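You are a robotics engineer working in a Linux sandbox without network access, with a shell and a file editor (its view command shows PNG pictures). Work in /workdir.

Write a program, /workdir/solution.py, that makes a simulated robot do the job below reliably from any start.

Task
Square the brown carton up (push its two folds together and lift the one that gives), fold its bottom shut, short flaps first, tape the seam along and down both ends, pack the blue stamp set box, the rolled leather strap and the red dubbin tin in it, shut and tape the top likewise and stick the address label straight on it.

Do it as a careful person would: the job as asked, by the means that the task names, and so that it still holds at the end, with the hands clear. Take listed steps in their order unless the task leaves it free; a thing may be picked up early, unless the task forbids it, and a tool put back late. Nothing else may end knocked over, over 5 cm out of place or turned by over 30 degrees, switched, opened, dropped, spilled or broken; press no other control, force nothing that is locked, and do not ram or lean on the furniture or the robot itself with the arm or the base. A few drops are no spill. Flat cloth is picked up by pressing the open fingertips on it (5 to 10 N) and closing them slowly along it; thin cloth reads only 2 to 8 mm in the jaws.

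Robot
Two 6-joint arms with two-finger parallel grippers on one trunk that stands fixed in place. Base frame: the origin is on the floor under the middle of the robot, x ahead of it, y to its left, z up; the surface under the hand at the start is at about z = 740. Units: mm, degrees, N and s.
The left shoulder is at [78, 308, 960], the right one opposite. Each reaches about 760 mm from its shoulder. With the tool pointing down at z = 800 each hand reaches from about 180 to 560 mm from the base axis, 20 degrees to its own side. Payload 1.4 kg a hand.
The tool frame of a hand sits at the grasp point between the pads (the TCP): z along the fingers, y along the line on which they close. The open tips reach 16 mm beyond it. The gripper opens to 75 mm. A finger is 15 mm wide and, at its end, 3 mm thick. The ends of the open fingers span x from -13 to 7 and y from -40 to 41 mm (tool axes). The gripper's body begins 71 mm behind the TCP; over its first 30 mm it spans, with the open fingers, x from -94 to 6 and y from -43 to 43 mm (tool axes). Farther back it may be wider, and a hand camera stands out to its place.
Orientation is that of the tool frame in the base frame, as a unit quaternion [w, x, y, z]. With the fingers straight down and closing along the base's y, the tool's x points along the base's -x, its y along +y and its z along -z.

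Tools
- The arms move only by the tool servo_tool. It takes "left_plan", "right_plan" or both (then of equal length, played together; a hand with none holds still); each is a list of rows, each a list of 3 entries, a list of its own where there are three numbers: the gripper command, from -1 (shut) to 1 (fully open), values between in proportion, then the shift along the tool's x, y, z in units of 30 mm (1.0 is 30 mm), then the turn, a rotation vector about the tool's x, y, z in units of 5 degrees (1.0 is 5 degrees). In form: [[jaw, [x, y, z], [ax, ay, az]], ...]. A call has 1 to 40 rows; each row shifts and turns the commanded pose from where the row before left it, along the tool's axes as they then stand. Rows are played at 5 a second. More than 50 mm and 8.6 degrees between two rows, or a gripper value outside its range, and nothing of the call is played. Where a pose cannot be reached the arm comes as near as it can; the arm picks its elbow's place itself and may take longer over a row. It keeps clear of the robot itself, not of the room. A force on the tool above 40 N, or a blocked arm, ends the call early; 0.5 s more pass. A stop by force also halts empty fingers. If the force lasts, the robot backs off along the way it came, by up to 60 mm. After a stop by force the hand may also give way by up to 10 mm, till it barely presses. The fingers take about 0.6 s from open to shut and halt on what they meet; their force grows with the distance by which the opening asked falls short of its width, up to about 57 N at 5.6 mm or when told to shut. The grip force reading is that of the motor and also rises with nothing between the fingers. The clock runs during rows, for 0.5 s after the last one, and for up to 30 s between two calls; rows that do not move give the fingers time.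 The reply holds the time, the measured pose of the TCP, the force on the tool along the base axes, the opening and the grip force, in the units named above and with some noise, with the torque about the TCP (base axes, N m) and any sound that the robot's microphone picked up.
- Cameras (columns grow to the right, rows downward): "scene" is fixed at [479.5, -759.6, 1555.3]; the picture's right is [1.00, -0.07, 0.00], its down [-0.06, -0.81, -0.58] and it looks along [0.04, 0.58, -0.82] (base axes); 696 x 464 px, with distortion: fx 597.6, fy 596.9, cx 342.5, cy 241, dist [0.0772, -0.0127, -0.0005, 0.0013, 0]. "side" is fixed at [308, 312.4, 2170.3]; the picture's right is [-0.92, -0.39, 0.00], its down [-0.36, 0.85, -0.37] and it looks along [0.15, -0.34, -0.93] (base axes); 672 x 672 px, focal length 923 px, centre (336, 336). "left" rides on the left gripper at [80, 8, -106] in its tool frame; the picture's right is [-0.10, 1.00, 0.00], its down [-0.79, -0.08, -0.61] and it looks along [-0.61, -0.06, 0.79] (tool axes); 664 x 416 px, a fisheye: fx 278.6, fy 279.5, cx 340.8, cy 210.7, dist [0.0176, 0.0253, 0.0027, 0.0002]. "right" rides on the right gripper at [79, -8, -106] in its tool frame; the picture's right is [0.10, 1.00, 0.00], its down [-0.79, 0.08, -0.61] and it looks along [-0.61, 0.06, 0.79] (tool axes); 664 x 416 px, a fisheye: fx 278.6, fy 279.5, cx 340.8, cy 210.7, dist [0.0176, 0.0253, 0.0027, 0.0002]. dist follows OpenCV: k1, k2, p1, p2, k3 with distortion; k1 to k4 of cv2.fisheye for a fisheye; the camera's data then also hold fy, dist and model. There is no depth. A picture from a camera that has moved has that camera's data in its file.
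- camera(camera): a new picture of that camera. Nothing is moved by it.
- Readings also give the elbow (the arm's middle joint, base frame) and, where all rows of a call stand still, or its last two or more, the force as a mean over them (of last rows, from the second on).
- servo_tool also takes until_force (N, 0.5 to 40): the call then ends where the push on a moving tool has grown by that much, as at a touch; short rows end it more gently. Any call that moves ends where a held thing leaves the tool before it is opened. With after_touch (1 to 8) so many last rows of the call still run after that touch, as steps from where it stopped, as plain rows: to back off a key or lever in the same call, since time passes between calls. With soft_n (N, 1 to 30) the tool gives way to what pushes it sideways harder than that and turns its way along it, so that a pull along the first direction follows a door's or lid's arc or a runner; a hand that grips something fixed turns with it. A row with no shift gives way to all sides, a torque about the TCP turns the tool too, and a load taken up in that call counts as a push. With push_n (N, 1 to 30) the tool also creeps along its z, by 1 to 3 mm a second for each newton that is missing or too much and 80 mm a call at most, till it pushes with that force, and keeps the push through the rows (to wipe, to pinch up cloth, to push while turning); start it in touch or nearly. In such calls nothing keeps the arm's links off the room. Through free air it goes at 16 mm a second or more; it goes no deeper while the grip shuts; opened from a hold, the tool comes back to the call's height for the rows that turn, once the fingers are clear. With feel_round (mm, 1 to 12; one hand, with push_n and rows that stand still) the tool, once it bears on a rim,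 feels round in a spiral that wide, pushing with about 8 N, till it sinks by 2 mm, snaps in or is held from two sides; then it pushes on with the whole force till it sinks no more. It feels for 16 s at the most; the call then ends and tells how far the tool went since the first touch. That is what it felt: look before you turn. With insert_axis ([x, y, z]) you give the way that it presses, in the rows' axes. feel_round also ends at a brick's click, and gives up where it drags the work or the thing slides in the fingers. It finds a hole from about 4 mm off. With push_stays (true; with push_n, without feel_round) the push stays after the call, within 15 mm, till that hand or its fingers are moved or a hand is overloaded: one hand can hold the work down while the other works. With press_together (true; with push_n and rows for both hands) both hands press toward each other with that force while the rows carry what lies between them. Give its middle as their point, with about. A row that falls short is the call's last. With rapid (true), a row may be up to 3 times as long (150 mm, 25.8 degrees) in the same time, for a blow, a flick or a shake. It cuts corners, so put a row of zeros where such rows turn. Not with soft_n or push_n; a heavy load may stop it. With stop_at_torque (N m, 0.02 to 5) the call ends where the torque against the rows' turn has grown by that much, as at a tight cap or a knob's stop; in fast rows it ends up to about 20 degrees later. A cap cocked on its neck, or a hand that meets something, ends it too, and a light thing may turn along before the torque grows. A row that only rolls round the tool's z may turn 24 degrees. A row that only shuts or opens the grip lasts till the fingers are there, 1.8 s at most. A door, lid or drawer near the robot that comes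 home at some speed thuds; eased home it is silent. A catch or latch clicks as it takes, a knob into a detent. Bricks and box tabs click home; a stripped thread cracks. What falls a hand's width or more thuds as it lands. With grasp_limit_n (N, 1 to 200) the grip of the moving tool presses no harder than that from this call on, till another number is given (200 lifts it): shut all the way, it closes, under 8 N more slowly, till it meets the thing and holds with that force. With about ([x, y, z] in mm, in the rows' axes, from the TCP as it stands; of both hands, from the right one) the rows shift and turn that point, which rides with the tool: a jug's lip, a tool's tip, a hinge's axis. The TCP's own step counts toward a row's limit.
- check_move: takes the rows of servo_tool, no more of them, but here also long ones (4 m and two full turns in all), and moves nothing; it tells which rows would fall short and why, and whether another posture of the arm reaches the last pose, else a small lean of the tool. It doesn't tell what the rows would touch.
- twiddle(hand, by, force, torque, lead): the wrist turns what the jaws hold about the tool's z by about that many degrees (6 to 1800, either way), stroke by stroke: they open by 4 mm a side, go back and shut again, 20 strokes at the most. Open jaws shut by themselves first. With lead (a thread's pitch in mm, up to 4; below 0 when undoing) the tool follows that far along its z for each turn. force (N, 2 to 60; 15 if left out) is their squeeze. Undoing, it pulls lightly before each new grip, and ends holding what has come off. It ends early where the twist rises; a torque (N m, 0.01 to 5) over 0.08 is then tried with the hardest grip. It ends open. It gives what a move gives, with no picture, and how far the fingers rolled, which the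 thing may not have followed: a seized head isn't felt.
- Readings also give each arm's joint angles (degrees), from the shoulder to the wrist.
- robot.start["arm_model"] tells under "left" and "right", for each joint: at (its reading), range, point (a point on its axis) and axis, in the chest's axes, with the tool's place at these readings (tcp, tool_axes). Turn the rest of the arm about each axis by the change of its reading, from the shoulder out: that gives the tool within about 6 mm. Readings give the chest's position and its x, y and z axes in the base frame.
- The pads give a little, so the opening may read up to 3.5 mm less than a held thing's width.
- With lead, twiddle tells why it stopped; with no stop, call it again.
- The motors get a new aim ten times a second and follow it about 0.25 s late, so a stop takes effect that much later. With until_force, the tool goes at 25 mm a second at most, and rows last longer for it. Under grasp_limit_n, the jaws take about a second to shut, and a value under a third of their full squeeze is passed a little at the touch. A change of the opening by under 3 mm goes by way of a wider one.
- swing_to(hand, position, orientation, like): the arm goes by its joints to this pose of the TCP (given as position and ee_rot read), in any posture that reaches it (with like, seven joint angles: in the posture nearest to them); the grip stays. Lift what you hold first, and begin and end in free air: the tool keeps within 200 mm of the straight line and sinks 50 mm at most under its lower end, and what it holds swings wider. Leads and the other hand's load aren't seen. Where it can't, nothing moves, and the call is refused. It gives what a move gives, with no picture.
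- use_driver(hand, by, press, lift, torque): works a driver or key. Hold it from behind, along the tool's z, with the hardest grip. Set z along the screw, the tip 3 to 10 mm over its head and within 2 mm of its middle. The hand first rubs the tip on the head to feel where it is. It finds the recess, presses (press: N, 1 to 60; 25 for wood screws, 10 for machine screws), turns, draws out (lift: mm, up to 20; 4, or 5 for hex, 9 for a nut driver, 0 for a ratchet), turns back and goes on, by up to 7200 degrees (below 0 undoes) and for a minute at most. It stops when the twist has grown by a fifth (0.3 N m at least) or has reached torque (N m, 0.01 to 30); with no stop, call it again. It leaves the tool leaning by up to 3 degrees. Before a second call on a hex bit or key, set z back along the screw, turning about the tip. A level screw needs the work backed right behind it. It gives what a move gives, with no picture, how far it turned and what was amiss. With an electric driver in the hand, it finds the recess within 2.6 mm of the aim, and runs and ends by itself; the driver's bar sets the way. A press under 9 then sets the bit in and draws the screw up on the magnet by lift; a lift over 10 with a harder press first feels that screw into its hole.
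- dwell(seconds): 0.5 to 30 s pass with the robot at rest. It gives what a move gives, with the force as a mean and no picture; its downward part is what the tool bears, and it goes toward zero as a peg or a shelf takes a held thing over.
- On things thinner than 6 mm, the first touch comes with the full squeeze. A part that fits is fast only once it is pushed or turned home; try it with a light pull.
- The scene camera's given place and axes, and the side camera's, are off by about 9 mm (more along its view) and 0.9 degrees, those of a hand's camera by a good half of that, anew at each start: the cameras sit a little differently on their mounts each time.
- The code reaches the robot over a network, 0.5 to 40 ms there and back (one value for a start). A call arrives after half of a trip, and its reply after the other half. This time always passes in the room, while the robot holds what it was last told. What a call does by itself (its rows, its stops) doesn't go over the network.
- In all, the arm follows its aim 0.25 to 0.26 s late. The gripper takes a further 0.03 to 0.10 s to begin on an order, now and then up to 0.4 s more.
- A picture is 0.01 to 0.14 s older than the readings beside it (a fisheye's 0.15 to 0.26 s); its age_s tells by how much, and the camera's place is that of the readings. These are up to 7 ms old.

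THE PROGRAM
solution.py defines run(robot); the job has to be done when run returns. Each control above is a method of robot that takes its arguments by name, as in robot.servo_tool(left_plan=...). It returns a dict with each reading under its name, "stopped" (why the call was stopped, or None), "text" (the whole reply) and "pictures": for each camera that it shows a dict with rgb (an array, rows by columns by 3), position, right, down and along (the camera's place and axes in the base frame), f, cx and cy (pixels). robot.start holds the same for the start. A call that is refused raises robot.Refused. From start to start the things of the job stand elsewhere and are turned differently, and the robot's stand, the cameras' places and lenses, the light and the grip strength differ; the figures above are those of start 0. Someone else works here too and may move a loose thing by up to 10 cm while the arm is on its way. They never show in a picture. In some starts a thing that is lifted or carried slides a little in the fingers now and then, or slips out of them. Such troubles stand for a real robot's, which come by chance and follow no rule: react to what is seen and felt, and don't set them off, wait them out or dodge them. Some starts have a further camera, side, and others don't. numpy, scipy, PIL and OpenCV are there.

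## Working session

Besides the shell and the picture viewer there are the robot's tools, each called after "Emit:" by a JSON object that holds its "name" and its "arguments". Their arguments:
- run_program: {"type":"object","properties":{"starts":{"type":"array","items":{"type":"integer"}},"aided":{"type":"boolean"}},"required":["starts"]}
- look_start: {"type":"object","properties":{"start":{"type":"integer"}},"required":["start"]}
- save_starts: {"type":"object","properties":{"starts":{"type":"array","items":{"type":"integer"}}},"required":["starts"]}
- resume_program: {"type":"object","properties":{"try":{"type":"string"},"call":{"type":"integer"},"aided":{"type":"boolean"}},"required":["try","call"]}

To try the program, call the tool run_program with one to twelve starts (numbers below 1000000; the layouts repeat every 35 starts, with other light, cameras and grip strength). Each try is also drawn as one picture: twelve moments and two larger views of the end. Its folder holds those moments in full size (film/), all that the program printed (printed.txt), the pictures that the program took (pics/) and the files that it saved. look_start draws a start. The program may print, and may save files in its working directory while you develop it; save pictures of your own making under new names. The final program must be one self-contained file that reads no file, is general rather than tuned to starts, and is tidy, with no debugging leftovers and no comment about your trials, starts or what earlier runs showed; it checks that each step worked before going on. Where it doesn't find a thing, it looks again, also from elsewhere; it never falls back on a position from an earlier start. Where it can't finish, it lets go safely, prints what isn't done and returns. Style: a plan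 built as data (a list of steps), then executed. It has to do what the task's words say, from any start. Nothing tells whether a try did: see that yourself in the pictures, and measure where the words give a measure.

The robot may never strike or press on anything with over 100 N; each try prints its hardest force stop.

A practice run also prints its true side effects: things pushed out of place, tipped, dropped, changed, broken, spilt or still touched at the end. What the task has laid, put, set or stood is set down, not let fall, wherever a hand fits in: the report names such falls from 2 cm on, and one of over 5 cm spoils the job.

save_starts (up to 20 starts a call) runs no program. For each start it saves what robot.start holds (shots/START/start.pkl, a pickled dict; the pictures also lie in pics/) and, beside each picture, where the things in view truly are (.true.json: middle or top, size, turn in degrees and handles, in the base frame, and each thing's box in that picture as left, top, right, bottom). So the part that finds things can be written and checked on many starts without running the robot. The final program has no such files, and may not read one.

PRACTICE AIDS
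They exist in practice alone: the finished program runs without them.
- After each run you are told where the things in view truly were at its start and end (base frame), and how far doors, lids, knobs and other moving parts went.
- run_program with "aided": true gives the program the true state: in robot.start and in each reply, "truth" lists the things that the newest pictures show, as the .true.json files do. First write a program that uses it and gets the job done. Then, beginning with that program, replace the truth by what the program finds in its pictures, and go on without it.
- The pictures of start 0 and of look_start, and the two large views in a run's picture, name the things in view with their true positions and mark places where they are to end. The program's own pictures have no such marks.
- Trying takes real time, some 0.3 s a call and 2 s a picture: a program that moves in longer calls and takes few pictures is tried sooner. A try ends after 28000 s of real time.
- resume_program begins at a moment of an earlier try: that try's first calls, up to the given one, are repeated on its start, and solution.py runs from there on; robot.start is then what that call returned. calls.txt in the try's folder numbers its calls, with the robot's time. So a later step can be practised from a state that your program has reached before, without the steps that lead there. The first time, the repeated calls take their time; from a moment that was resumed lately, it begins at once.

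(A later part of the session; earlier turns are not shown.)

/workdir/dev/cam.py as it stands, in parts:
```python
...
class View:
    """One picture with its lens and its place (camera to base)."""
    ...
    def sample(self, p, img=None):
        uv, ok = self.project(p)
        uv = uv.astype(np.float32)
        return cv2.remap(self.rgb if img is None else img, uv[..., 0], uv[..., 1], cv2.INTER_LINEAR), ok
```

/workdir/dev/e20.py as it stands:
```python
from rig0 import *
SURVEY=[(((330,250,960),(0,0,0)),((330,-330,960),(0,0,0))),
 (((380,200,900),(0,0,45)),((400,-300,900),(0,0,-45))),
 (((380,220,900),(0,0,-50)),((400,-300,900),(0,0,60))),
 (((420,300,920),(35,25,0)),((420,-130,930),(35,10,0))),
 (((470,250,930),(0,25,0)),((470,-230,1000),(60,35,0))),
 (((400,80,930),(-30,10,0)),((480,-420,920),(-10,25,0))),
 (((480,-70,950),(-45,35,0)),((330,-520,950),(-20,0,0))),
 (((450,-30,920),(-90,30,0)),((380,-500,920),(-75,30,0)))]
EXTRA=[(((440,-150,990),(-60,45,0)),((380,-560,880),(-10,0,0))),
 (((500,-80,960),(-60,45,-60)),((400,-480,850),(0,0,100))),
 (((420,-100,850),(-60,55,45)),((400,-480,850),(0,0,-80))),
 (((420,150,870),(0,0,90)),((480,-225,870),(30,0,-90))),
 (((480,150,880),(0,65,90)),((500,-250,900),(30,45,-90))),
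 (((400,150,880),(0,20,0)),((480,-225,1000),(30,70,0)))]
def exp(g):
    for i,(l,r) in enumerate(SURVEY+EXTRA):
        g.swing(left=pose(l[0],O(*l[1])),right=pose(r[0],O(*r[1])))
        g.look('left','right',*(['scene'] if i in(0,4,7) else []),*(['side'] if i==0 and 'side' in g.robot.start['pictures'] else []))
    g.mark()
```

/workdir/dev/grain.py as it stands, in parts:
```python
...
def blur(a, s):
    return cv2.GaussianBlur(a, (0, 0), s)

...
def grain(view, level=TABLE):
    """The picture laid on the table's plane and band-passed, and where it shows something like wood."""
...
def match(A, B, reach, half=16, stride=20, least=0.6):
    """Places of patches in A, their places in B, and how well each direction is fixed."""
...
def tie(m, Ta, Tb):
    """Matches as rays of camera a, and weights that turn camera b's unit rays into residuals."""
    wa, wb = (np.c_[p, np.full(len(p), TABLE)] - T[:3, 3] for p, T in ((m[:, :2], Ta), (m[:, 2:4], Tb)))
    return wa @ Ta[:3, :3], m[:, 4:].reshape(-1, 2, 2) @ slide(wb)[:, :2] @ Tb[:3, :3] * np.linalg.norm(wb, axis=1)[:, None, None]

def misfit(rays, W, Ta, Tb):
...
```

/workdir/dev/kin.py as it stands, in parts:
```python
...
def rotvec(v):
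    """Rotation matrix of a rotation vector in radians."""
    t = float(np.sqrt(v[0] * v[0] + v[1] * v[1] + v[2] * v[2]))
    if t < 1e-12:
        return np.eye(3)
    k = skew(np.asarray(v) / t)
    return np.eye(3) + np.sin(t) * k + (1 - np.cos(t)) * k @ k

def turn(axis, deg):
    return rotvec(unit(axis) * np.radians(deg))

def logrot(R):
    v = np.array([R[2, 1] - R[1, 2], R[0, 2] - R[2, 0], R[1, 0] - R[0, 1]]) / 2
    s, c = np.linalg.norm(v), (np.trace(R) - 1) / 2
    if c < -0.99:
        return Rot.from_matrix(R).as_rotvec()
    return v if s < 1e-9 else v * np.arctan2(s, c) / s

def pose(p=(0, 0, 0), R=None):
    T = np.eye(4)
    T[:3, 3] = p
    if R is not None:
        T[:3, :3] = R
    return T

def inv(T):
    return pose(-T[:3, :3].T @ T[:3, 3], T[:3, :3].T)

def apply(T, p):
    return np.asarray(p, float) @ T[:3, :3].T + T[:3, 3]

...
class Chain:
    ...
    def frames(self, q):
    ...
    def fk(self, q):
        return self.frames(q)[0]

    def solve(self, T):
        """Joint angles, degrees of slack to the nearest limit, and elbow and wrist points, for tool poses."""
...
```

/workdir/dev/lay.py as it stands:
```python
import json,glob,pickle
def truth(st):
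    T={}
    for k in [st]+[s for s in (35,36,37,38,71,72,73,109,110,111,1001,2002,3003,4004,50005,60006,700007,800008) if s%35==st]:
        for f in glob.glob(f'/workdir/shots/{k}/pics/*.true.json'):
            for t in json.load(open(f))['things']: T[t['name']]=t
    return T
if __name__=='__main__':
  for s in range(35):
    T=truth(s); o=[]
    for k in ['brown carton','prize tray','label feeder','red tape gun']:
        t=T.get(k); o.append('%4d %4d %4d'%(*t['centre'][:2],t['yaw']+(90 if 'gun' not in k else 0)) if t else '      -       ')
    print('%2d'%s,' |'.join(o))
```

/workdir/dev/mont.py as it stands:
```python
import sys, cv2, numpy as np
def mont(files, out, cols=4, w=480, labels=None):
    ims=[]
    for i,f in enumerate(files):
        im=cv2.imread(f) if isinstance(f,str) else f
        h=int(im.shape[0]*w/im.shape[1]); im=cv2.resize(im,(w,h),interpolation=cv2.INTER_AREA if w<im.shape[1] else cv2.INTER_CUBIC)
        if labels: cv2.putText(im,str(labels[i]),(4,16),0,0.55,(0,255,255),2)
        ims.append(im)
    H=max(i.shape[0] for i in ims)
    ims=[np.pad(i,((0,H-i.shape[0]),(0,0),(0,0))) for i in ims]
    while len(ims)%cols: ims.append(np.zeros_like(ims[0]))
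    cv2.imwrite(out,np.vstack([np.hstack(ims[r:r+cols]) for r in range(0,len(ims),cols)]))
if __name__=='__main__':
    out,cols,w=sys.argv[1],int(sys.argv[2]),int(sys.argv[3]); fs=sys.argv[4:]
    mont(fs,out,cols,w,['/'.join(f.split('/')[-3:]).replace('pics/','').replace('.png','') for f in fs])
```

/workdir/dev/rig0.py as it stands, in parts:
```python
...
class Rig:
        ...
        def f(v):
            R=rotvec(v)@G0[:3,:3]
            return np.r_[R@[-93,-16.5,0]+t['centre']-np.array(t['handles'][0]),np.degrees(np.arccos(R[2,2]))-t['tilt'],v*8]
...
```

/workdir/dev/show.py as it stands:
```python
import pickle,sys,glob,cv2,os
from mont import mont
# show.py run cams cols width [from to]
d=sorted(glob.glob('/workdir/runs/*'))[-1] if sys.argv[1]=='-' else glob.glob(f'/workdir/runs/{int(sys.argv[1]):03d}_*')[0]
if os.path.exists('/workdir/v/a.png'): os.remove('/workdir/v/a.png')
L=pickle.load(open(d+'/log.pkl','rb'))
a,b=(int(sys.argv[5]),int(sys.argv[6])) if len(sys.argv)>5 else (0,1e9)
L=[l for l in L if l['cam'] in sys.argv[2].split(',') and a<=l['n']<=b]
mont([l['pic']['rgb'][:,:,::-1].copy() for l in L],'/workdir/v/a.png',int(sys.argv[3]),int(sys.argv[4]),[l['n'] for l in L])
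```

Emit:
{"name": "run_program", "arguments": {"starts": [1,17,19,10,30,2], "aided": true}}

```text
start 1: the program ran to its end; ended at 67 s after 61 calls; force stops 0; side effects: none; picture: runs/030_start1/film.png
truly, at the start (base frame, mm): brown carton middle [424.0, -41.0, 742.0], turned -84.0 degrees; blue stamp set box middle [429.0, 225.0, 762.0], turned -90.0 degrees; brown carton inside top [380.0, -46.0, 828.0], turned -84.0 degrees; rolled leather strap middle [341.0, 268.0, 760.0], turned -90.0 degrees; red dubbin tin middle [341.0, 182.0, 764.0], turned -90.0 degrees; address label middle [537.0, 193.0, 815.0], turned -89.0 degrees; brown carton left bottom flap middle [331.0, -15.0, 749.0], turned to 0.0 degrees (shut 90.0, open 0.0); brown carton front bottom flap middle [331.0, -51.0, 742.0], turned to 0.0 degrees (shut 90.0, open 0.0); brown carton back bottom flap middle [348.0, -220.0, 752.0], turned to 0.0 degrees (shut 90.0, open 0.0); brown carton left wall middle [421.0, -7.0, 749.0], turned to 2.0 degrees (shut 90.0, open 0.0); brown carton right bottom flap middle [355.0, -254.0, 745.0], turned to -0.0 degrees (shut 90.0, open 0.0); brown carton back wall middle [441.0, -211.0, 752.0], turned to 178.0 degrees (shut 90.0, open 0.0); brown carton right wall middle [445.0, -246.0, 745.0], turned to 2.0 degrees (shut 90.0, open 0.0); brown carton left top flap middle [510.0, 2.0, 749.0], turned to 0.0 degrees (shut 90.0, open 0.0); brown carton front top flap middle [518.0, -32.0, 742.0], turned to 0.0 degrees (shut 90.0, open 0.0); brown carton back top flap middle [535.0, -201.0, 752.0], turned to 0.0 degrees (shut 90.0, open 0.0)
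truly, at the end (base frame, mm): brown carton middle [424.0, -41.0, 742.0], turned -84.0 degrees; blue stamp set box middle [429.0, 225.0, 762.0], turned -90.0 degrees; brown carton inside top [380.0, -46.0, 828.0], turned -84.0 degrees; rolled leather strap middle [341.0, 268.0, 760.0], turned -90.0 degrees; red dubbin tin middle [341.0, 182.0, 764.0], turned -90.0 degrees; address label middle [537.0, 193.0, 815.0], turned -89.0 degrees; prize tray middle [383.0, 225.0, 746.0], turned -90.0 degrees; label feeder middle [563.0, 194.0, 777.0], turned -89.0 degrees; brown carton left wall middle [421.0, -7.0, 749.0], turned to 2.0 degrees (shut 90.0, open 0.0); brown carton left bottom flap middle [331.0, -15.0, 749.0], turned to 0.0 degrees (shut 90.0, open 0.0); brown carton left top flap middle [510.0, 2.0, 749.0], turned to 0.0 degrees (shut 90.0, open 0.0); brown carton back wall middle [441.0, -211.0, 752.0], turned to 178.0 degrees (shut 90.0, open 0.0); brown carton front bottom flap middle [331.0, -51.0, 742.0], turned to 0.0 degrees (shut 90.0, open 0.0); brown carton back top flap middle [535.0, -201.0, 752.0], turned to 0.0 degrees (shut 90.0, open 0.0); brown carton front top flap middle [518.0, -32.0, 742.0], turned to 0.0 degrees (shut 90.0, open 0.0); brown carton right wall middle [445.0, -246.0, 745.0], turned to 2.0 degrees (shut 90.0, open 0.0)
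truly, parts that move: brown carton left bottom flap turns from 90 (shut) to 0 (open) degrees: 0 at the start, 0 to 0 on the way, 0 at the end; brown carton front bottom flap turns from 90 (shut) to 0 (open) degrees: 0 at the start, 0 to 0 on the way, 0 at the end; brown carton back bottom flap turns from 90 (shut) to 0 (open) degrees: 0 at the start, 0 to 0 on the way, 0 at the end; brown carton left wall turns from 90 (shut) to 0 (open) degrees: 2 at the start, 2 to 2 on the way, 2 at the end; brown carton right bottom flap turns from 90 (shut) to 0 (open) degrees: -0 at the start, -0 to -0 on the way, -0 at the end; brown carton back wall turns from 90 (shut) to 0 (open) degrees: 178 at the start, 178 to 178 on the way, 178 at the end; brown carton right wall turns from 90 (shut) to 0 (open) degrees: 2 at the start, 2 to 2 on the way, 2 at the end; brown carton left top flap turns from 90 (shut) to 0 (open) degrees: 0 at the start, 0 to 0 on the way, 0 at the end

start 17: the program ran to its end; ended at 65 s after 61 calls; force stops 0; side effects: none; picture: runs/030_start17/film.png
truly, at the start (base frame, mm): brown carton middle [433.0, -236.0, 742.0], turned -89.0 degrees; blue stamp set box middle [411.0, 14.0, 762.0], turned -84.0 degrees; brown carton inside top [388.0, -237.0, 828.0], turned -89.0 degrees; rolled leather strap middle [319.0, 48.0, 760.0], turned -84.0 degrees; red dubbin tin middle [327.0, -37.0, 764.0], turned -84.0 degrees; address label middle [552.0, 23.0, 815.0], turned -88.0 degrees; brown carton front bottom flap middle [339.0, -238.0, 742.0], turned to 0.0 degrees (shut 90.0, open 0.0); brown carton left bottom flap middle [342.0, -203.0, 749.0], turned to 0.0 degrees (shut 90.0, open 0.0); brown carton back bottom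 flap middle [343.0, -408.0, 752.0], turned to 0.0 degrees (shut 90.0, open 0.0); brown carton left wall middle [432.0, -201.0, 749.0], turned to 2.0 degrees (shut 90.0, open 0.0); brown carton back wall middle [437.0, -406.0, 752.0], turned to 178.0 degrees (shut 90.0, open 0.0); brown carton left top flap middle [522.0, -198.0, 749.0], turned to 0.0 degrees (shut 90.0, open 0.0); brown carton front top flap middle [526.0, -233.0, 742.0], turned to 0.0 degrees (shut 90.0, open 0.0); brown carton back top flap middle [531.0, -403.0, 752.0], turned to 0.0 degrees (shut 90.0, open 0.0); prize tray middle [365.0, 10.0, 746.0], turned -84.0 degrees; red tape gun middle [489.0, -616.0, 769.0], turned 23.0 degrees
truly, at the end (base frame, mm): brown carton middle [433.0, -236.0, 742.0], turned -89.0 degrees; blue stamp set box middle [411.0, 14.0, 762.0], turned -84.0 degrees; brown carton inside top [388.0, -237.0, 828.0], turned -89.0 degrees; rolled leather strap middle [319.0, 48.0, 760.0], turned -84.0 degrees; red dubbin tin middle [327.0, -37.0, 764.0], turned -84.0 degrees; address label middle [552.0, 23.0, 815.0], turned -88.0 degrees; prize tray middle [365.0, 10.0, 746.0], turned -84.0 degrees; label feeder middle [578.0, 23.0, 777.0], turned -88.0 degrees; brown carton left wall middle [432.0, -201.0, 749.0], turned to 2.0 degrees (shut 90.0, open 0.0); brown carton left top flap middle [522.0, -198.0, 749.0], turned to 0.0 degrees (shut 90.0, open 0.0); brown carton front top flap middle [526.0, -233.0, 742.0], turned to 0.0 degrees (shut 90.0, open 0.0); brown carton left bottom flap middle [342.0, -203.0, 749.0], turned to 0.0 degrees (shut 90.0, open 0.0); brown carton front bottom flap middle [339.0, -238.0, 742.0], turned to 0.0 degrees (shut 90.0, open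 0.0); brown carton back wall middle [437.0, -406.0, 752.0], turned to 178.0 degrees (shut 90.0, open 0.0); brown carton back top flap middle [531.0, -403.0, 752.0], turned to 0.0 degrees (shut 90.0, open 0.0); brown carton back bottom flap middle [343.0, -408.0, 752.0], turned to 0.0 degrees (shut 90.0, open 0.0)
truly, parts that move: brown carton front bottom flap turns from 90 (shut) to 0 (open) degrees: 0 at the start, 0 to 0 on the way, 0 at the end; brown carton left bottom flap turns from 90 (shut) to 0 (open) degrees: 0 at the start, 0 to 0 on the way, 0 at the end; brown carton back bottom flap turns from 90 (shut) to 0 (open) degrees: 0 at the start, 0 to 0 on the way, 0 at the end; brown carton left wall turns from 90 (shut) to 0 (open) degrees: 2 at the start, 2 to 2 on the way, 2 at the end; brown carton back wall turns from 90 (shut) to 0 (open) degrees: 178 at the start, 178 to 178 on the way, 178 at the end; brown carton left top flap turns from 90 (shut) to 0 (open) degrees: 0 at the start, 0 to 0 on the way, 0 at the end; brown carton front top flap turns from 90 (shut) to 0 (open) degrees: 0 at the start, 0 to 0 on the way, 0 at the end; brown carton back top flap turns from 90 (shut) to 0 (open) degrees: 0 at the start, 0 to 0 on the way, 0 at the end

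start 19: the program ran to its end; ended at 67 s after 61 calls; force stops 0; side effects: none; picture: runs/030_start19/film.png
truly, at the start (base frame, mm): brown carton middle [527.0, -202.0, 742.0], turned -107.0 degrees; blue stamp set box middle [514.0, 73.0, 762.0], turned -83.0 degrees; brown carton inside top [484.0, -189.0, 828.0], turned -107.0 degrees; rolled leather strap middle [421.0, 104.0, 760.0], turned -83.0 degrees; red dubbin tin middle [432.0, 19.0, 764.0], turned -83.0 degrees; address label middle [624.0, 72.0, 815.0], turned -92.0 degrees; brown carton back bottom flap middle [386.0, -336.0, 752.0], turned to 0.0 degrees (shut 90.0, open 0.0); brown carton front bottom flap middle [437.0, -174.0, 742.0], turned to 0.0 degrees (shut 90.0, open 0.0); brown carton left bottom flap middle [451.0, -142.0, 749.0], turned to 0.0 degrees (shut 90.0, open 0.0); brown carton right bottom flap middle [380.0, -371.0, 745.0], turned to -0.0 degrees (shut 90.0, open 0.0); brown carton back wall middle [476.0, -364.0, 752.0], turned to 178.0 degrees (shut 90.0, open 0.0); brown carton left wall middle [537.0, -169.0, 749.0], turned to 2.0 degrees (shut 90.0, open 0.0); brown carton back top flap middle [566.0, -392.0, 752.0], turned to 0.0 degrees (shut 90.0, open 0.0); brown carton front top flap middle [616.0, -230.0, 742.0], turned to 0.0 degrees (shut 90.0, open 0.0); brown carton left top flap middle [623.0, -196.0, 749.0], turned to 0.0 degrees (shut 90.0, open 0.0); prize tray middle [468.0, 67.0, 746.0], turned -83.0 degrees
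truly, at the end (base frame, mm): brown carton middle [527.0, -202.0, 742.0], turned -107.0 degrees; blue stamp set box middle [514.0, 73.0, 762.0], turned -83.0 degrees; brown carton inside top [484.0, -189.0, 828.0], turned -107.0 degrees; rolled leather strap middle [421.0, 104.0, 760.0], turned -83.0 degrees; red dubbin tin middle [432.0, 19.0, 764.0], turned -83.0 degrees; address label middle [624.0, 72.0, 815.0], turned -92.0 degrees; prize tray middle [468.0, 67.0, 746.0], turned -83.0 degrees; brown carton left wall middle [537.0, -169.0, 749.0], turned to 2.0 degrees (shut 90.0, open 0.0); brown carton front bottom flap middle [437.0, -174.0, 742.0], turned to 0.0 degrees (shut 90.0, open 0.0); brown carton left bottom flap middle [451.0, -142.0, 749.0], turned to 0.0 degrees (shut 90.0, open 0.0); brown carton back wall middle [476.0, -364.0, 752.0], turned to 178.0 degrees (shut 90.0, open 0.0); brown carton back bottom flap middle [386.0, -336.0, 752.0], turned to 0.0 degrees (shut 90.0, open 0.0); brown carton left top flap middle [623.0, -196.0, 749.0], turned to 0.0 degrees (shut 90.0, open 0.0); brown carton front top flap middle [616.0, -230.0, 742.0], turned to 0.0 degrees (shut 90.0, open 0.0); label feeder middle [650.0, 72.0, 777.0], turned -92.0 degrees; brown carton right bottom flap middle [380.0, -371.0, 745.0], turned to -0.0 degrees (shut 90.0, open 0.0)
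truly, parts that move: brown carton back bottom flap turns from 90 (shut) to 0 (open) degrees: 0 at the start, 0 to 0 on the way, 0 at the end; brown carton front bottom flap turns from 90 (shut) to 0 (open) degrees: 0 at the start, 0 to 0 on the way, 0 at the end; brown carton left bottom flap turns from 90 (shut) to 0 (open) degrees: 0 at the start, 0 to 0 on the way, 0 at the end; brown carton right bottom flap turns from 90 (shut) to 0 (open) degrees: -0 at the start, -0 to -0 on the way, -0 at the end; brown carton back wall turns from 90 (shut) to 0 (open) degrees: 178 at the start, 178 to 178 on the way, 178 at the end; brown carton left wall turns from 90 (shut) to 0 (open) degrees: 2 at the start, 2 to 2 on the way, 2 at the end; brown carton back top flap turns from 90 (shut) to 0 (open) degrees: 0 at the start, 0 to 0 on the way, 0 at the end; brown carton front top flap turns from 90 (shut) to 0 (open) degrees: 0 at the start, 0 to 0 on the way, 0 at the end

start 10: the program ran to its end; ended at 68 s after 61 calls; force stops 0; side effects: none; picture: runs/030_start10/film.png
truly, at the start (base frame, mm): brown carton middle [481.0, -21.0, 742.0], turned -108.0 degrees; blue stamp set box middle [479.0, 225.0, 762.0], turned -90.0 degrees; brown carton inside top [438.0, -8.0, 828.0], turned -108.0 degrees; rolled leather strap middle [391.0, 268.0, 760.0], turned -90.0 degrees; red dubbin tin middle [391.0, 182.0, 764.0], turned -90.0 degrees; address label middle [605.0, 215.0, 815.0], turned -83.0 degrees; brown carton back bottom flap middle [340.0, -155.0, 752.0], turned to 0.0 degrees (shut 90.0, open 0.0); brown carton front bottom flap middle [391.0, 7.0, 742.0], turned to 0.0 degrees (shut 90.0, open 0.0); brown carton left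 bottom flap middle [405.0, 40.0, 749.0], turned to 0.0 degrees (shut 90.0, open 0.0); brown carton back wall middle [429.0, -183.0, 752.0], turned to 178.0 degrees (shut 90.0, open 0.0); prize tray middle [433.0, 225.0, 746.0], turned -90.0 degrees; brown carton left wall middle [491.0, 13.0, 749.0], turned to 2.0 degrees (shut 90.0, open 0.0); brown carton back top flap middle [519.0, -211.0, 752.0], turned to 0.0 degrees (shut 90.0, open 0.0); brown carton front top flap middle [570.0, -49.0, 742.0], turned to 0.0 degrees (shut 90.0, open 0.0); brown carton left top flap middle [577.0, -15.0, 749.0], turned to 0.0 degrees (shut 90.0, open 0.0); label feeder middle [630.0, 218.0, 777.0], turned -83.0 degrees
truly, at the end (base frame, mm): brown carton middle [481.0, -21.0, 742.0], turned -108.0 degrees; blue stamp set box middle [479.0, 225.0, 762.0], turned -90.0 degrees; brown carton inside top [438.0, -8.0, 828.0], turned -108.0 degrees; rolled leather strap middle [391.0, 268.0, 760.0], turned -90.0 degrees; red dubbin tin middle [391.0, 182.0, 764.0], turned -90.0 degrees; address label middle [605.0, 215.0, 815.0], turned -83.0 degrees; prize tray middle [433.0, 225.0, 746.0], turned -90.0 degrees; brown carton left bottom flap middle [405.0, 40.0, 749.0], turned to 0.0 degrees (shut 90.0, open 0.0); brown carton front bottom flap middle [391.0, 7.0, 742.0], turned to 0.0 degrees (shut 90.0, open 0.0); brown carton left wall middle [491.0, 13.0, 749.0], turned to 2.0 degrees (shut 90.0, open 0.0); brown carton back top flap middle [519.0, -211.0, 752.0], turned to 0.0 degrees (shut 90.0, open 0.0); brown carton back wall middle [429.0, -183.0, 752.0], turned to 178.0 degrees (shut 90.0, open 0.0); label feeder middle [630.0, 218.0, 777.0], turned -83.0 degrees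; brown carton left top flap middle [577.0, -15.0, 749.0], turned to 0.0 degrees (shut 90.0, open 0.0); red tape gun middle [486.0, -401.0, 769.0], turned -6.0 degrees; brown carton back bottom flap middle [340.0, -155.0, 752.0], turned to 0.0 degrees (shut 90.0, open 0.0)
truly, parts that move: brown carton back bottom flap turns from 90 (shut) to 0 (open) degrees: 0 at the start, 0 to 0 on the way, 0 at the end; brown carton front bottom flap turns from 90 (shut) to 0 (open) degrees: 0 at the start, 0 to 0 on the way, 0 at the end; brown carton left bottom flap turns from 90 (shut) to 0 (open) degrees: 0 at the start, 0 to 0 on the way, 0 at the end; brown carton back wall turns from 90 (shut) to 0 (open) degrees: 178 at the start, 178 to 178 on the way, 178 at the end; brown carton left wall turns from 90 (shut) to 0 (open) degrees: 2 at the start, 2 to 2 on the way, 2 at the end; brown carton back top flap turns from 90 (shut) to 0 (open) degrees: 0 at the start, 0 to 0 on the way, 0 at the end; brown carton front top flap turns from 90 (shut) to 0 (open) degrees: 0 at the start, 0 to 0 on the way, 0 at the end; brown carton left top flap turns from 90 (shut) to 0 (open) degrees: 0 at the start, 0 to 0 on the way, 0 at the end

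start 30: the program ran to its end; ended at 66 s after 61 calls; force stops 0; side effects: none; picture: runs/030_start30/film.png
truly, at the start (base frame, mm): brown carton middle [428.0, -244.0, 742.0], turned -105.0 degrees; blue stamp set box middle [414.0, 11.0, 762.0], turned -89.0 degrees; brown carton inside top [385.0, -233.0, 828.0], turned -105.0 degrees; rolled leather strap middle [326.0, 53.0, 760.0], turned -89.0 degrees; red dubbin tin middle [327.0, -33.0, 764.0], turned -89.0 degrees; address label middle [581.0, 16.0, 815.0], turned -98.0 degrees; brown carton front bottom flap middle [337.0, -220.0, 742.0], turned to 0.0 degrees (shut 90.0, open 0.0); brown carton left bottom flap middle [350.0, -187.0, 749.0], turned to 0.0 degrees (shut 90.0, open 0.0); brown carton back bottom flap middle [293.0, -384.0, 752.0], turned to 0.0 degrees (shut 90.0, open 0.0); brown carton left wall middle [437.0, -211.0, 749.0], turned to 2.0 degrees (shut 90.0, open 0.0); brown carton back wall middle [384.0, -408.0, 752.0], turned to 178.0 degrees (shut 90.0, open 0.0); brown carton left top flap middle [524.0, -234.0, 749.0], turned to 0.0 degrees (shut 90.0, open 0.0); brown carton front top flap middle [518.0, -269.0, 742.0], turned to 0.0 degrees (shut 90.0, open 0.0); brown carton back top flap middle [474.0, -433.0, 752.0], turned to 0.0 degrees (shut 90.0, open 0.0); prize tray middle [368.0, 11.0, 746.0], turned -89.0 degrees; label feeder middle [606.0, 12.0, 777.0], turned -98.0 degrees
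truly, at the end (base frame, mm): brown carton middle [428.0, -244.0, 742.0], turned -105.0 degrees; blue stamp set box middle [414.0, 11.0, 762.0], turned -89.0 degrees; brown carton inside top [385.0, -233.0, 828.0], turned -105.0 degrees; rolled leather strap middle [326.0, 53.0, 760.0], turned -89.0 degrees; red dubbin tin middle [327.0, -33.0, 764.0], turned -89.0 degrees; address label middle [581.0, 16.0, 815.0], turned -98.0 degrees; prize tray middle [368.0, 11.0, 746.0], turned -89.0 degrees; brown carton left top flap middle [524.0, -234.0, 749.0], turned to 0.0 degrees (shut 90.0, open 0.0); brown carton left wall middle [437.0, -211.0, 749.0], turned to 2.0 degrees (shut 90.0, open 0.0); brown carton front top flap middle [518.0, -269.0, 742.0], turned to 0.0 degrees (shut 90.0, open 0.0); brown carton left bottom flap middle [350.0, -187.0, 749.0], turned to 0.0 degrees (shut 90.0, open 0.0); label feeder middle [606.0, 12.0, 777.0], turned -98.0 degrees; brown carton front bottom flap middle [337.0, -220.0, 742.0], turned to 0.0 degrees (shut 90.0, open 0.0); brown carton back top flap middle [474.0, -433.0, 752.0], turned to 0.0 degrees (shut 90.0, open 0.0); brown carton back wall middle [384.0, -408.0, 752.0], turned to 178.0 degrees (shut 90.0, open 0.0); brown carton back bottom flap middle [293.0, -384.0, 752.0], turned to 0.0 degrees (shut 90.0, open 0.0)
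truly, parts that move: brown carton front bottom flap turns from 90 (shut) to 0 (open) degrees: 0 at the start, 0 to 0 on the way, 0 at the end; brown carton left bottom flap turns from 90 (shut) to 0 (open) degrees: 0 at the start, 0 to 0 on the way, 0 at the end; brown carton back bottom flap turns from 90 (shut) to 0 (open) degrees: 0 at the start, 0 to 0 on the way, 0 at the end; brown carton left wall turns from 90 (shut) to 0 (open) degrees: 2 at the start, 2 to 2 on the way, 2 at the end; brown carton back wall turns from 90 (shut) to 0 (open) degrees: 178 at the start, 178 to 178 on the way, 178 at the end; brown carton left top flap turns from 90 (shut) to 0 (open) degrees: 0 at the start, 0 to 0 on the way, 0 at the end; brown carton front top flap turns from 90 (shut) to 0 (open) degrees: 0 at the start, 0 to 0 on the way, 0 at the end; brown carton back top flap turns from 90 (shut) to 0 (open) degrees: 0 at the start, 0 to 0 on the way, 0 at the end

start 2: the program ran to its end; ended at 67 s after 61 calls; force stops 0; side effects: none; picture: runs/030_start2/film.png
truly, at the start (base frame, mm): brown carton middle [387.0, -133.0, 742.0], turned -70.0 degrees; blue stamp set box middle [369.0, 128.0, 762.0], turned -89.0 degrees; brown carton inside top [345.0, -148.0, 828.0], turned -70.0 degrees; rolled leather strap middle [280.0, 169.0, 760.0], turned -89.0 degrees; red dubbin tin middle [282.0, 83.0, 764.0], turned -89.0 degrees; address label middle [488.0, 91.0, 815.0], turned -84.0 degrees; brown carton left bottom flap middle [290.0, -130.0, 749.0], turned to 0.0 degrees (shut 90.0, open 0.0); brown carton front bottom flap middle [298.0, -165.0, 742.0], turned to 0.0 degrees (shut 90.0, open 0.0); brown carton left wall middle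 [375.0, -100.0, 749.0], turned to 2.0 degrees (shut 90.0, open 0.0); brown carton back bottom flap middle [356.0, -324.0, 752.0], turned to 0.0 degrees (shut 90.0, open 0.0); brown carton left top flap middle [459.0, -69.0, 749.0], turned to 0.0 degrees (shut 90.0, open 0.0); brown carton back wall middle [444.0, -292.0, 752.0], turned to 178.0 degrees (shut 90.0, open 0.0); brown carton front top flap middle [475.0, -101.0, 742.0], turned to 0.0 degrees (shut 90.0, open 0.0); brown carton right bottom flap middle [372.0, -356.0, 745.0], turned to -0.0 degrees (shut 90.0, open 0.0); brown carton right wall middle [456.0, -326.0, 745.0], turned to 2.0 degrees (shut 90.0, open 0.0); brown carton back top flap middle [533.0, -261.0, 752.0], turned to 0.0 degrees (shut 90.0, open 0.0)
truly, at the end (base frame, mm): brown carton middle [387.0, -133.0, 742.0], turned -70.0 degrees; blue stamp set box middle [369.0, 128.0, 762.0], turned -89.0 degrees; brown carton inside top [345.0, -148.0, 828.0], turned -70.0 degrees; rolled leather strap middle [280.0, 169.0, 760.0], turned -89.0 degrees; red dubbin tin middle [282.0, 83.0, 764.0], turned -89.0 degrees; address label middle [488.0, 91.0, 815.0], turned -84.0 degrees; prize tray middle [323.0, 127.0, 746.0], turned -89.0 degrees; label feeder middle [514.0, 94.0, 777.0], turned -84.0 degrees; brown carton back top flap middle [533.0, -261.0, 752.0], turned to 0.0 degrees (shut 90.0, open 0.0); brown carton back wall middle [444.0, -292.0, 752.0], turned to 178.0 degrees (shut 90.0, open 0.0); brown carton left top flap middle [459.0, -69.0, 749.0], turned to 0.0 degrees (shut 90.0, open 0.0); brown carton right top flap middle [541.0, -295.0, 745.0], turned to -0.0 degrees (shut 90.0, open 0.0); brown carton right wall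 middle [456.0, -326.0, 745.0], turned to 2.0 degrees (shut 90.0, open 0.0); brown carton left wall middle [375.0, -100.0, 749.0], turned to 2.0 degrees (shut 90.0, open 0.0); brown carton front top flap middle [475.0, -101.0, 742.0], turned to 0.0 degrees (shut 90.0, open 0.0); brown carton back bottom flap middle [356.0, -324.0, 752.0], turned to 0.0 degrees (shut 90.0, open 0.0)
truly, parts that move: brown carton left bottom flap turns from 90 (shut) to 0 (open) degrees: 0 at the start, 0 to 0 on the way, 0 at the end; brown carton front bottom flap turns from 90 (shut) to 0 (open) degrees: 0 at the start, 0 to 0 on the way, 0 at the end; brown carton left wall turns from 90 (shut) to 0 (open) degrees: 2 at the start, 2 to 2 on the way, 2 at the end; brown carton back bottom flap turns from 90 (shut) to 0 (open) degrees: 0 at the start, 0 to 0 on the way, 0 at the end; brown carton left top flap turns from 90 (shut) to 0 (open) degrees: 0 at the start, 0 to 0 on the way, 0 at the end; brown carton back wall turns from 90 (shut) to 0 (open) degrees: 178 at the start, 178 to 178 on the way, 178 at the end; brown carton front top flap turns from 90 (shut) to 0 (open) degrees: 0 at the start, 0 to 0 on the way, 0 at the end; brown carton right bottom flap turns from 90 (shut) to 0 (open) degrees: -0 at the start, -0 to -0 on the way, -0 at the end
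```

```bash
cd /workdir; grep -h -E '!!|Trace' runs/03[0-5]*/out.txt | cut -c1-200; python3 dev/show.py - left,right 6 230 0 36
```

```text
(no output)
```

View /workdir/v/a.png

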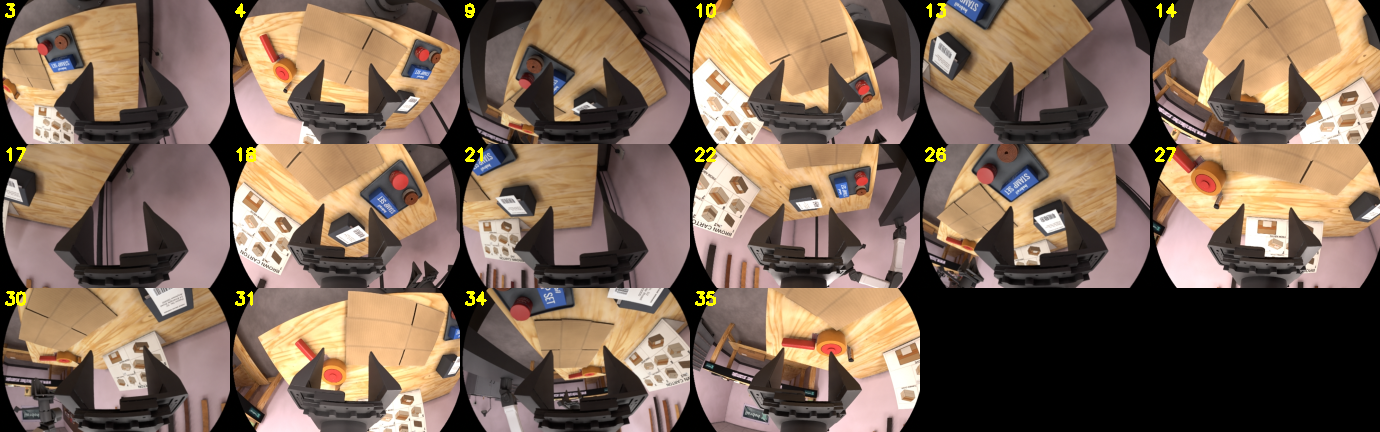

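```bash
cd /workdir
cat > dev/cal.py <<'E'
from grain import *
from scipy.linalg import block_diag
SPREAD = np.r_[[4] * 3, [.008] * 3, [4] * 3, [.007] * 3, [1.0] * 3, [2.5] * 3, .2, .2, .7, .7]
LOOSE = np.r_[[.6] * 3, [.002] * 3]
FIXED = np.r_[[9] * 3, [.012] * 3]

def nudge(T, x):
    return pose(T[:3, 3] + x[:3], rotvec(x[3:]) @ T[:3, :3])

def change(A, B):
    return np.r_[B[:3, 3] - A[:3, 3], logrot(B[:3, :3] @ A[:3, :3].T)]

def flaw(chain, T, p):
    q = chain.solve(T)[0]
    F, at, axis = chain.frames(q)
    tau = np.zeros(6)
    for place, weight, last in (((at[1] + at[2]) / 2, 14, 2), ((at[2] + at[3]) / 2, 10, 3), (at[4], 5, 4), (apply(F, [-44, 0, -110]), 9, 6)):
        tau[:last] -= np.cross(axis, place - at)[:last, 2] * weight / 1000
    G = chain.fk(q + p[12:18] + tau * np.r_[0, p[18:22], 0])
    base = pose(chain.base)
    return nudge(base, p[6:12]) @ inv(base) @ G @ inv(F) @ T

def eye(chain, v, p):
    return flaw(chain, v.hand, p) @ inv(v.hand) @ v.given @ nudge(np.eye(4), p[:6])

def calibrate(V, chains, rounds=((30, 24, (150, 80, 40, 20, 10)), (12, 20, (30, 15, 8, 5)), (5, 16, (8, 5, 3, 2)), (3, 14, (3, 2, 1.5))), say=print):
    n, m = len(V), len(SPREAD)
    part = {h: slice(k * m, k * m + m) for k, h in enumerate(chains)}
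    spread = np.concatenate([SPREAD, SPREAD] + [LOOSE if v.name in chains else FIXED for v in V])
    x = np.zeros(len(spread))
    A = np.c_[np.zeros((6 * n, 2 * m)), np.eye(6 * n)]
    for i, v in enumerate(V):
        if v.name in chains:
            A[6 * i:6 * i + 6, part[v.name]] = np.array([change(v.given, eye(chains[v.name], v, d)) for d in np.diag(SPREAD / 10)]).T / (SPREAD / 10)
    for reach, stride, scales in rounds:
        G = [grain(v) for v in V]
        found = [(i, j, match(G[i], G[j], reach, stride=stride)) for i in range(n) for j in range(i)]
        ties = [(i, j, *tie(f, V[i].T, V[j].T)) for i, j, f in found if len(f)]
        for scale in scales:
            H, g, good = np.zeros((6 * n, 6 * n)), np.zeros(6 * n), np.zeros(n)
            R = []
            for i, j, rays, W in ties:
                r, J = misfit(rays, W, V[i].T, V[j].T)
                w = 1 / (1 + (r * r).sum(1) / scale ** 2)
                R.append(np.linalg.norm(r, axis=1))
                good[[i, j]] += (w > .5).sum()
                w /= scale
                J, r = (J * w[:, None, None]).reshape(-1, 12), (r * w[:, None]).ravel()
                k = np.r_[6 * i:6 * i + 6, 6 * j:6 * j + 6]
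                H[np.ix_(k, k)] += J.T @ J
                g[k] += J.T @ r
            x -= np.linalg.solve(A.T @ H @ A + np.diag(spread ** -2.0), A.T @ g + x / spread ** 2)
            for i, v in enumerate(V):
                v.T = nudge(eye(chains[v.name], v, x[part[v.name]]) if v.name in chains else v.given, x[2 * m + 6 * i:][:6])
        R = np.concatenate(R); say(len(R), np.percentile(R, [25, 50, 75, 90]), good.astype(int))
    return {h: x[k] for h, k in part.items()}, x[2 * m:].reshape(-1, 6), good
E
cat > dev/c1.py <<'E'
import pickle,sys,time
from cal import *
np.set_printoptions(precision=1,suppress=True,linewidth=220)
def load(st,run='030'):
    L=pickle.load(open(f'runs/{run}_start{st}/log.pkl','rb')); d=list(pickle.load(open(f'runs/{run}_start{st}/states.pkl','rb')).values())[0]
    C={h:Chain(d['model'][h],d['ch']) for h in('left','right')}; V=[]
    for l in L:
        v=View(l['pic'],l['cam']); v.n=l['n']; v.truth=l['truth']
        if v.fish: w,x,y,z=l['read'][v.name+'_ee_rot']; v.hand=pose(l['read'][v.name+'_position'],Rot.from_quat([x,y,z,w]).as_matrix())
        V.append(v)
    return V,C
if __name__=='__main__':
  for st in sys.argv[1:]:
    V,C=load(st); t=time.time(); o=[]
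    P,e,good=calibrate(V,C,say=lambda *a:o.append(a)); print(st,*o[-1],round(time.time()-t))
    for h,p in P.items(): print('  ',p[:3],p[3:6]*57,p[6:9],p[9:12]*57,p[12:18],p[18:]*10)
    k=[v.fish and g>20 for v,g in zip(V,good)]; print('   slack',np.sqrt((e[k]**2).mean(0))*[1,1,1,570,570,570])
    pickle.dump((V,P,good),open(f'/tmp/cal{st}.pkl','wb'))
E
(python3 dev/c1.py 1 17 19 > /tmp/o1 2>&1 &) ; python3 dev/c1.py 10 30 2; sleep 8; cat /tmp/o1
```

```text
10 34692 [0.7 1.5 3.3 6.4] [ 251  780 2563 3004  495  773  668 1624  531 1352  684 1236 2495  686 1876 1535 1280  879 1037 2416 1228  978 1740  829   60  645  389  841  166  954  298   29] 47
   [-1.4  1.1  6.1] [0.4 0.6 0.6] [ 12.    0.8 -19.3] [-0.3 -1.5 -0.1] [ 0.8 -2.6  3.   0.2 -0.2 -0.6] [ 1.5 -2.2  9.3  7.1]
   [ 6.8  5.5 -0.3] [ 0.2  0.2 -0. ] [  2.8  -2.8 -12.7] [-0.  -1.2 -0. ] [-0.2 -1.5  1.2 -0.   0.6 -0. ] [0.5 0.6 2.2 6.4]
   slack [0.8 1.  1.5 1.4 2.1 1.9]
30 33486 [0.9 1.9 3.6 6.3] [1444  564 1570 2096 1027  695 1024  879 1130 1021 1170  818 1447  806  914  708  470  365  409 2232  606  369  775  427  161  251  963  374  982  501 1140  154] 45
   [1.1 1.9 2.2] [-0.1  0.2  0.1] [-2.3  3.8 -2.1] [ 0.2 -2.3 -0.1] [ 0.4  3.5 -1.2 -1.4  0.6 -1.6] [ 0.3 -2.   0.6  9.9]
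   [  2.1   0.7 -15.6] [-0.2  0.  -0.1] [ 10.1   3.3 -10.2] [ 0.7 -2.2  0.1] [ 0.6  3.2 -0.5  2.9  3.5 -0.6] [-0.4 -2.2  9.8 10.6]
   slack [0.9 1.2 1.7 2.3 2.8 1.8]
2 36917 [0.4 0.7 1.5 4.9] [1727 1477 4667 3721 1552 1569 1658 1705 1494 1718 1855 1516 4542 2388 2075 1842 1396 1305 1132 4344 1163  469 2349  977  297  319  859 1438  934 1490 1300    0] 52
   [-3.1 -4.7 -5.1] [ 0.2 -0.2  0. ] [-0.1  0.6 -5.5] [-0. -1.  0.] [-0.1  0.6 -0.4  1.3 -0.3 -2.5] [ 0.8 -1.3  3.4  5. ]
   [-0.8  4.1  7.7] [0.  0.4 0.4] [-2.9 -1.1 -2.8] [-0.1 -0.6 -0.1] [-0.4  0.2  0.5 -0.  -2.   1.6] [ 0.3 -1.1  5.1  8. ]
   slack [0.4 0.8 1.  1.  1.  1.6]
1 31652 [0.8 1.6 3.4 6.4] [ 330  919 2067 2153  760 1011 1001 1227  713 1519  856 1259 2081 1011 1765 1327  842  700  584 1318  754  327 1472  462  142  396  462  950  430 1100  374   16] 45
   [ 0.9 -5.  -4.8] [-0.1  0.7  0.6] [ 3.1  3.6 -9.4] [-0.4 -2.6  0. ] [-0.1  0.3  2.  -3.2  0.8 -2.5] [ 1.2 -2.9  8.1 10.8]
   [4.3 3.9 2.5] [ 0.3  0.  -0.1] [11.4  1.8 -9.3] [ 0.3 -1.9  0.1] [ 0.8  1.2  0.2 -1.6  1.3 -1. ] [-0.3 -0.   2.5  7.3]
   slack [0.7 1.2 1.3 1.9 1.9 1.7]
17 30303 [0.9 1.9 3.6 6.2] [ 898  538 2113 1626  491  745  689  914  804  835  753  586 1904  867  840  819  448  322  340 2151  756  362  993  355  207  289  782  410  691  456  508    0] 43
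   [1.9 3.4 5. ] [-0.1  0.4  0.2] [ 8.3  3.3 -6.4] [ 0.6 -2.2  0.1] [-0.3  2.3 -0.6 -1.   0.3  2.2] [ 0.1 -1.2  1.5  5.1]
   [-0.4 -2.4  0.6] [ 0.1 -0.1 -0. ] [ 3.9 -4.6 -7.6] [ 0.1 -1.6 -0. ] [-0.3  1.7  0.7 -2.5 -2.2  1.2] [ 0.6 -5.  15.1  5.1]
   slack [1.  1.2 1.5 2.4 2.3 1.9]
19 26244 [1.  1.9 3.5 5.7] [ 667  507 2204 1117  703  716  307  754  600  447  720  609 2007  847  583  932  432  514  313 1774  791  376  705  225  281  154  138  236  399  461  307    0] 41
   [ 7.4 -2.8  5.4] [-0.2  0.2  0.1] [ 3.   1.5 -8.8] [ 0.5 -1.5  0.1] [-0.7  2.6 -1.3  1.6 -2.  -3.5] [ 0.  -1.6  3.2  6. ]
   [-0.1  0.7  3.8] [-0.2 -0.2 -0.1] [  3.4  -8.3 -12.6] [-0.1 -1.9  0.1] [ 0.5  2.5 -0.   1.   0.1  0.9] [-0.3 -2.9  6.6  2.7]
   slack [1.1 1.3 1.5 1.9 1.8 2.2]
```

```bash
cd /workdir && cat > dev/t2.py <<'E'
from c1 import *
from mont import mont
ims=[]
for st in (1,17,19,30):
    V,C=load(st)
    for v in (V[1],V[2]):
        c=np.log(blur(v.rgb.astype(np.float32),.7)+5); G=GRID[::2,::2][::-1,::-1]
        a,ok=v.sample(G); f,_=v.sample(G,c)
        s=f[...,0]-f[...,2]; h=(f[...,1]-f[...,2])-0.63*s
        g=lambda x:np.dstack([np.clip(x*ok,0,255).astype(np.uint8)]*3)
        ims+=[a[...,::-1]*ok[...,None],g(s*250),g(128+h*1500)]
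mont(ims,'v/a.png',6,230)
E
python3 dev/t2.py
```

```text
(no output)
```

View /workdir/v/a.png

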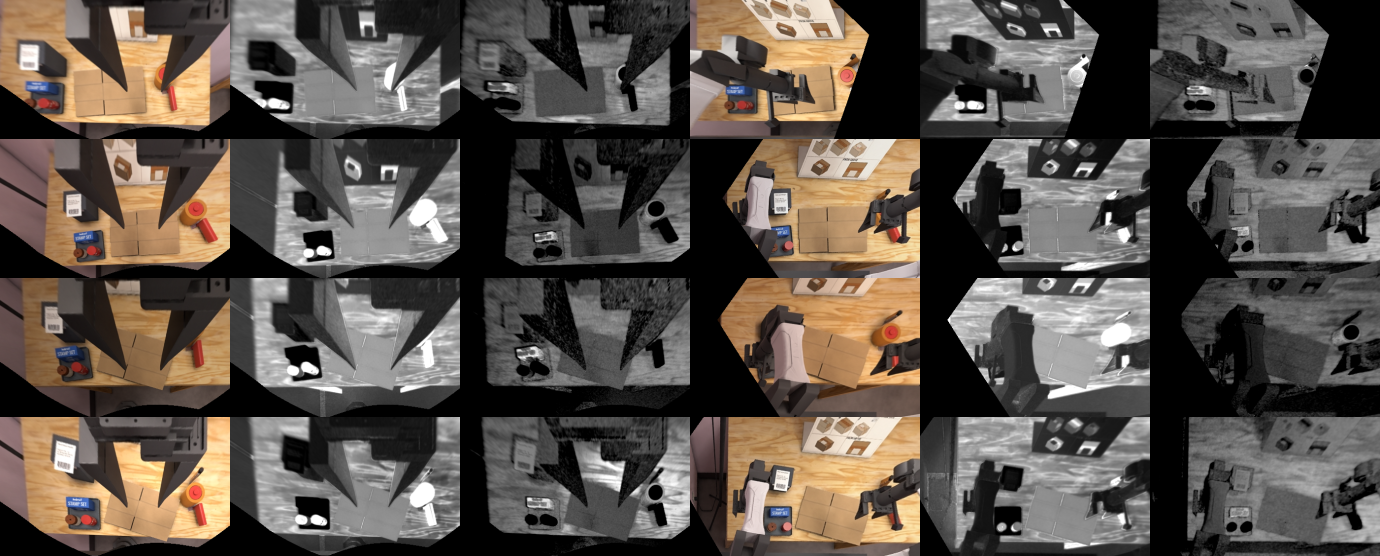

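```bash
cd /workdir && cat > dev/t3.py <<'E'
from c1 import *
from lay import truth
from mont import mont
def sh(v):
    c=np.log(blur(v.rgb.astype(np.float32),1.)+1); s=c[...,0]-c[...,2]
    return np.dstack([s,(c[...,1]-c[...,2])-0.63*s,np.exp(c[...,0])/1000])
for st in (1,17,19,30):
    V,C=load(st); t=truth(st)['brown carton']; K=pose(t['centre'],turn(Z,t['yaw']+90))
    g=lambda a,b,c,d:apply(K,np.stack(np.meshgrid(np.arange(a,b,3.),np.arange(c,d,3.),[8]),-1)[:,:,0])
    for cam in('left','right','scene'):
        o=[];w=[]
        for v in V:
            if v.name!=cam: continue
            F=sh(v)
            f,ok=v.sample(g(-100,100,-250,80),F); f=f[ok&(f[...,0]>.3)]
            if len(f)>1500: o.append(np.r_[np.median(f,0),1.5*np.median(abs(f-np.median(f,0)),0)[:2]]*1000)
            f,ok=v.sample(g(170,250,-250,80),F); f=f[ok&(f[...,0]>.3)]
            if len(f)>500: w.append(np.r_[np.median(f,0),1.5*np.median(abs(f-np.median(f,0)),0)[:2]]*1000)
        print(st,cam[0],len(o),'card',np.mean(o,0).astype(int),'+-',np.std(o,0).astype(int)[:3],'wood',np.mean(w,0).astype(int))
ims=[]
for r,n in ((28,232),(28,278),(27,249),(27,253),(23,None),(17,None)):
    L=pickle.load(open(f'runs/0{r}_start1/log.pkl','rb')); l=[l for l in L if l['n']==n or (n is None and l['cam']=='scene')][-1]; v=View(l['pic']); F=sh(v)
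    g=lambda x:np.dstack([np.clip(x,0,255).astype(np.uint8)]*3)
    ims.append(cv2.vconcat([v.rgb[...,::-1].copy(),g(F[...,0]*250),g(190+F[...,1]*2000)]))
mont(ims,'v/a.png',6,240)
E
python3 dev/t3.py
```

```text
1 l 11 card [552 -38 197  20   3] +- [13  1 12] wood [591   8 233 135  13]
1 r 11 card [579 -34 211  15   4] +- [ 7  1 16] wood [625  12 249 156  26]
1 s 3 card [568 -17 193  15   5] +- [4 1 6] wood [678   8 229 118   9]
17 l 11 card [528 -58 141  27  19] +- [82 42 67] wood [609 -11 205 103  13]
17 r 11 card [631 -48 170  16   4] +- [7 1 8] wood [709 -15 202 142  12]
17 s 3 card [552 -25 181  12   3] +- [2 0 1] wood [681  10 213 122  10]
19 l 12 card [581 -27 146  38  12] +- [61 22 50] wood [640  -8 187 115  22]
19 r 11 card [669 -34 138  17   8] +- [7 4 9] wood [705  -9 162 143  15]
19 s 3 card [702 -44 178  12   6] +- [4 0 2] wood [767 -17 220 120   8]
30 l 9 card [545 -23 178  17   5] +- [ 4  3 19] wood [574   5 202 131  21]
30 r 11 card [587 -34 214  14   3] +- [ 6  1 14] wood [540  42 253 138  36]
30 s 3 card [578 -24 192  12   2] +- [3 0 1] wood [638  14 233 129  10]
```

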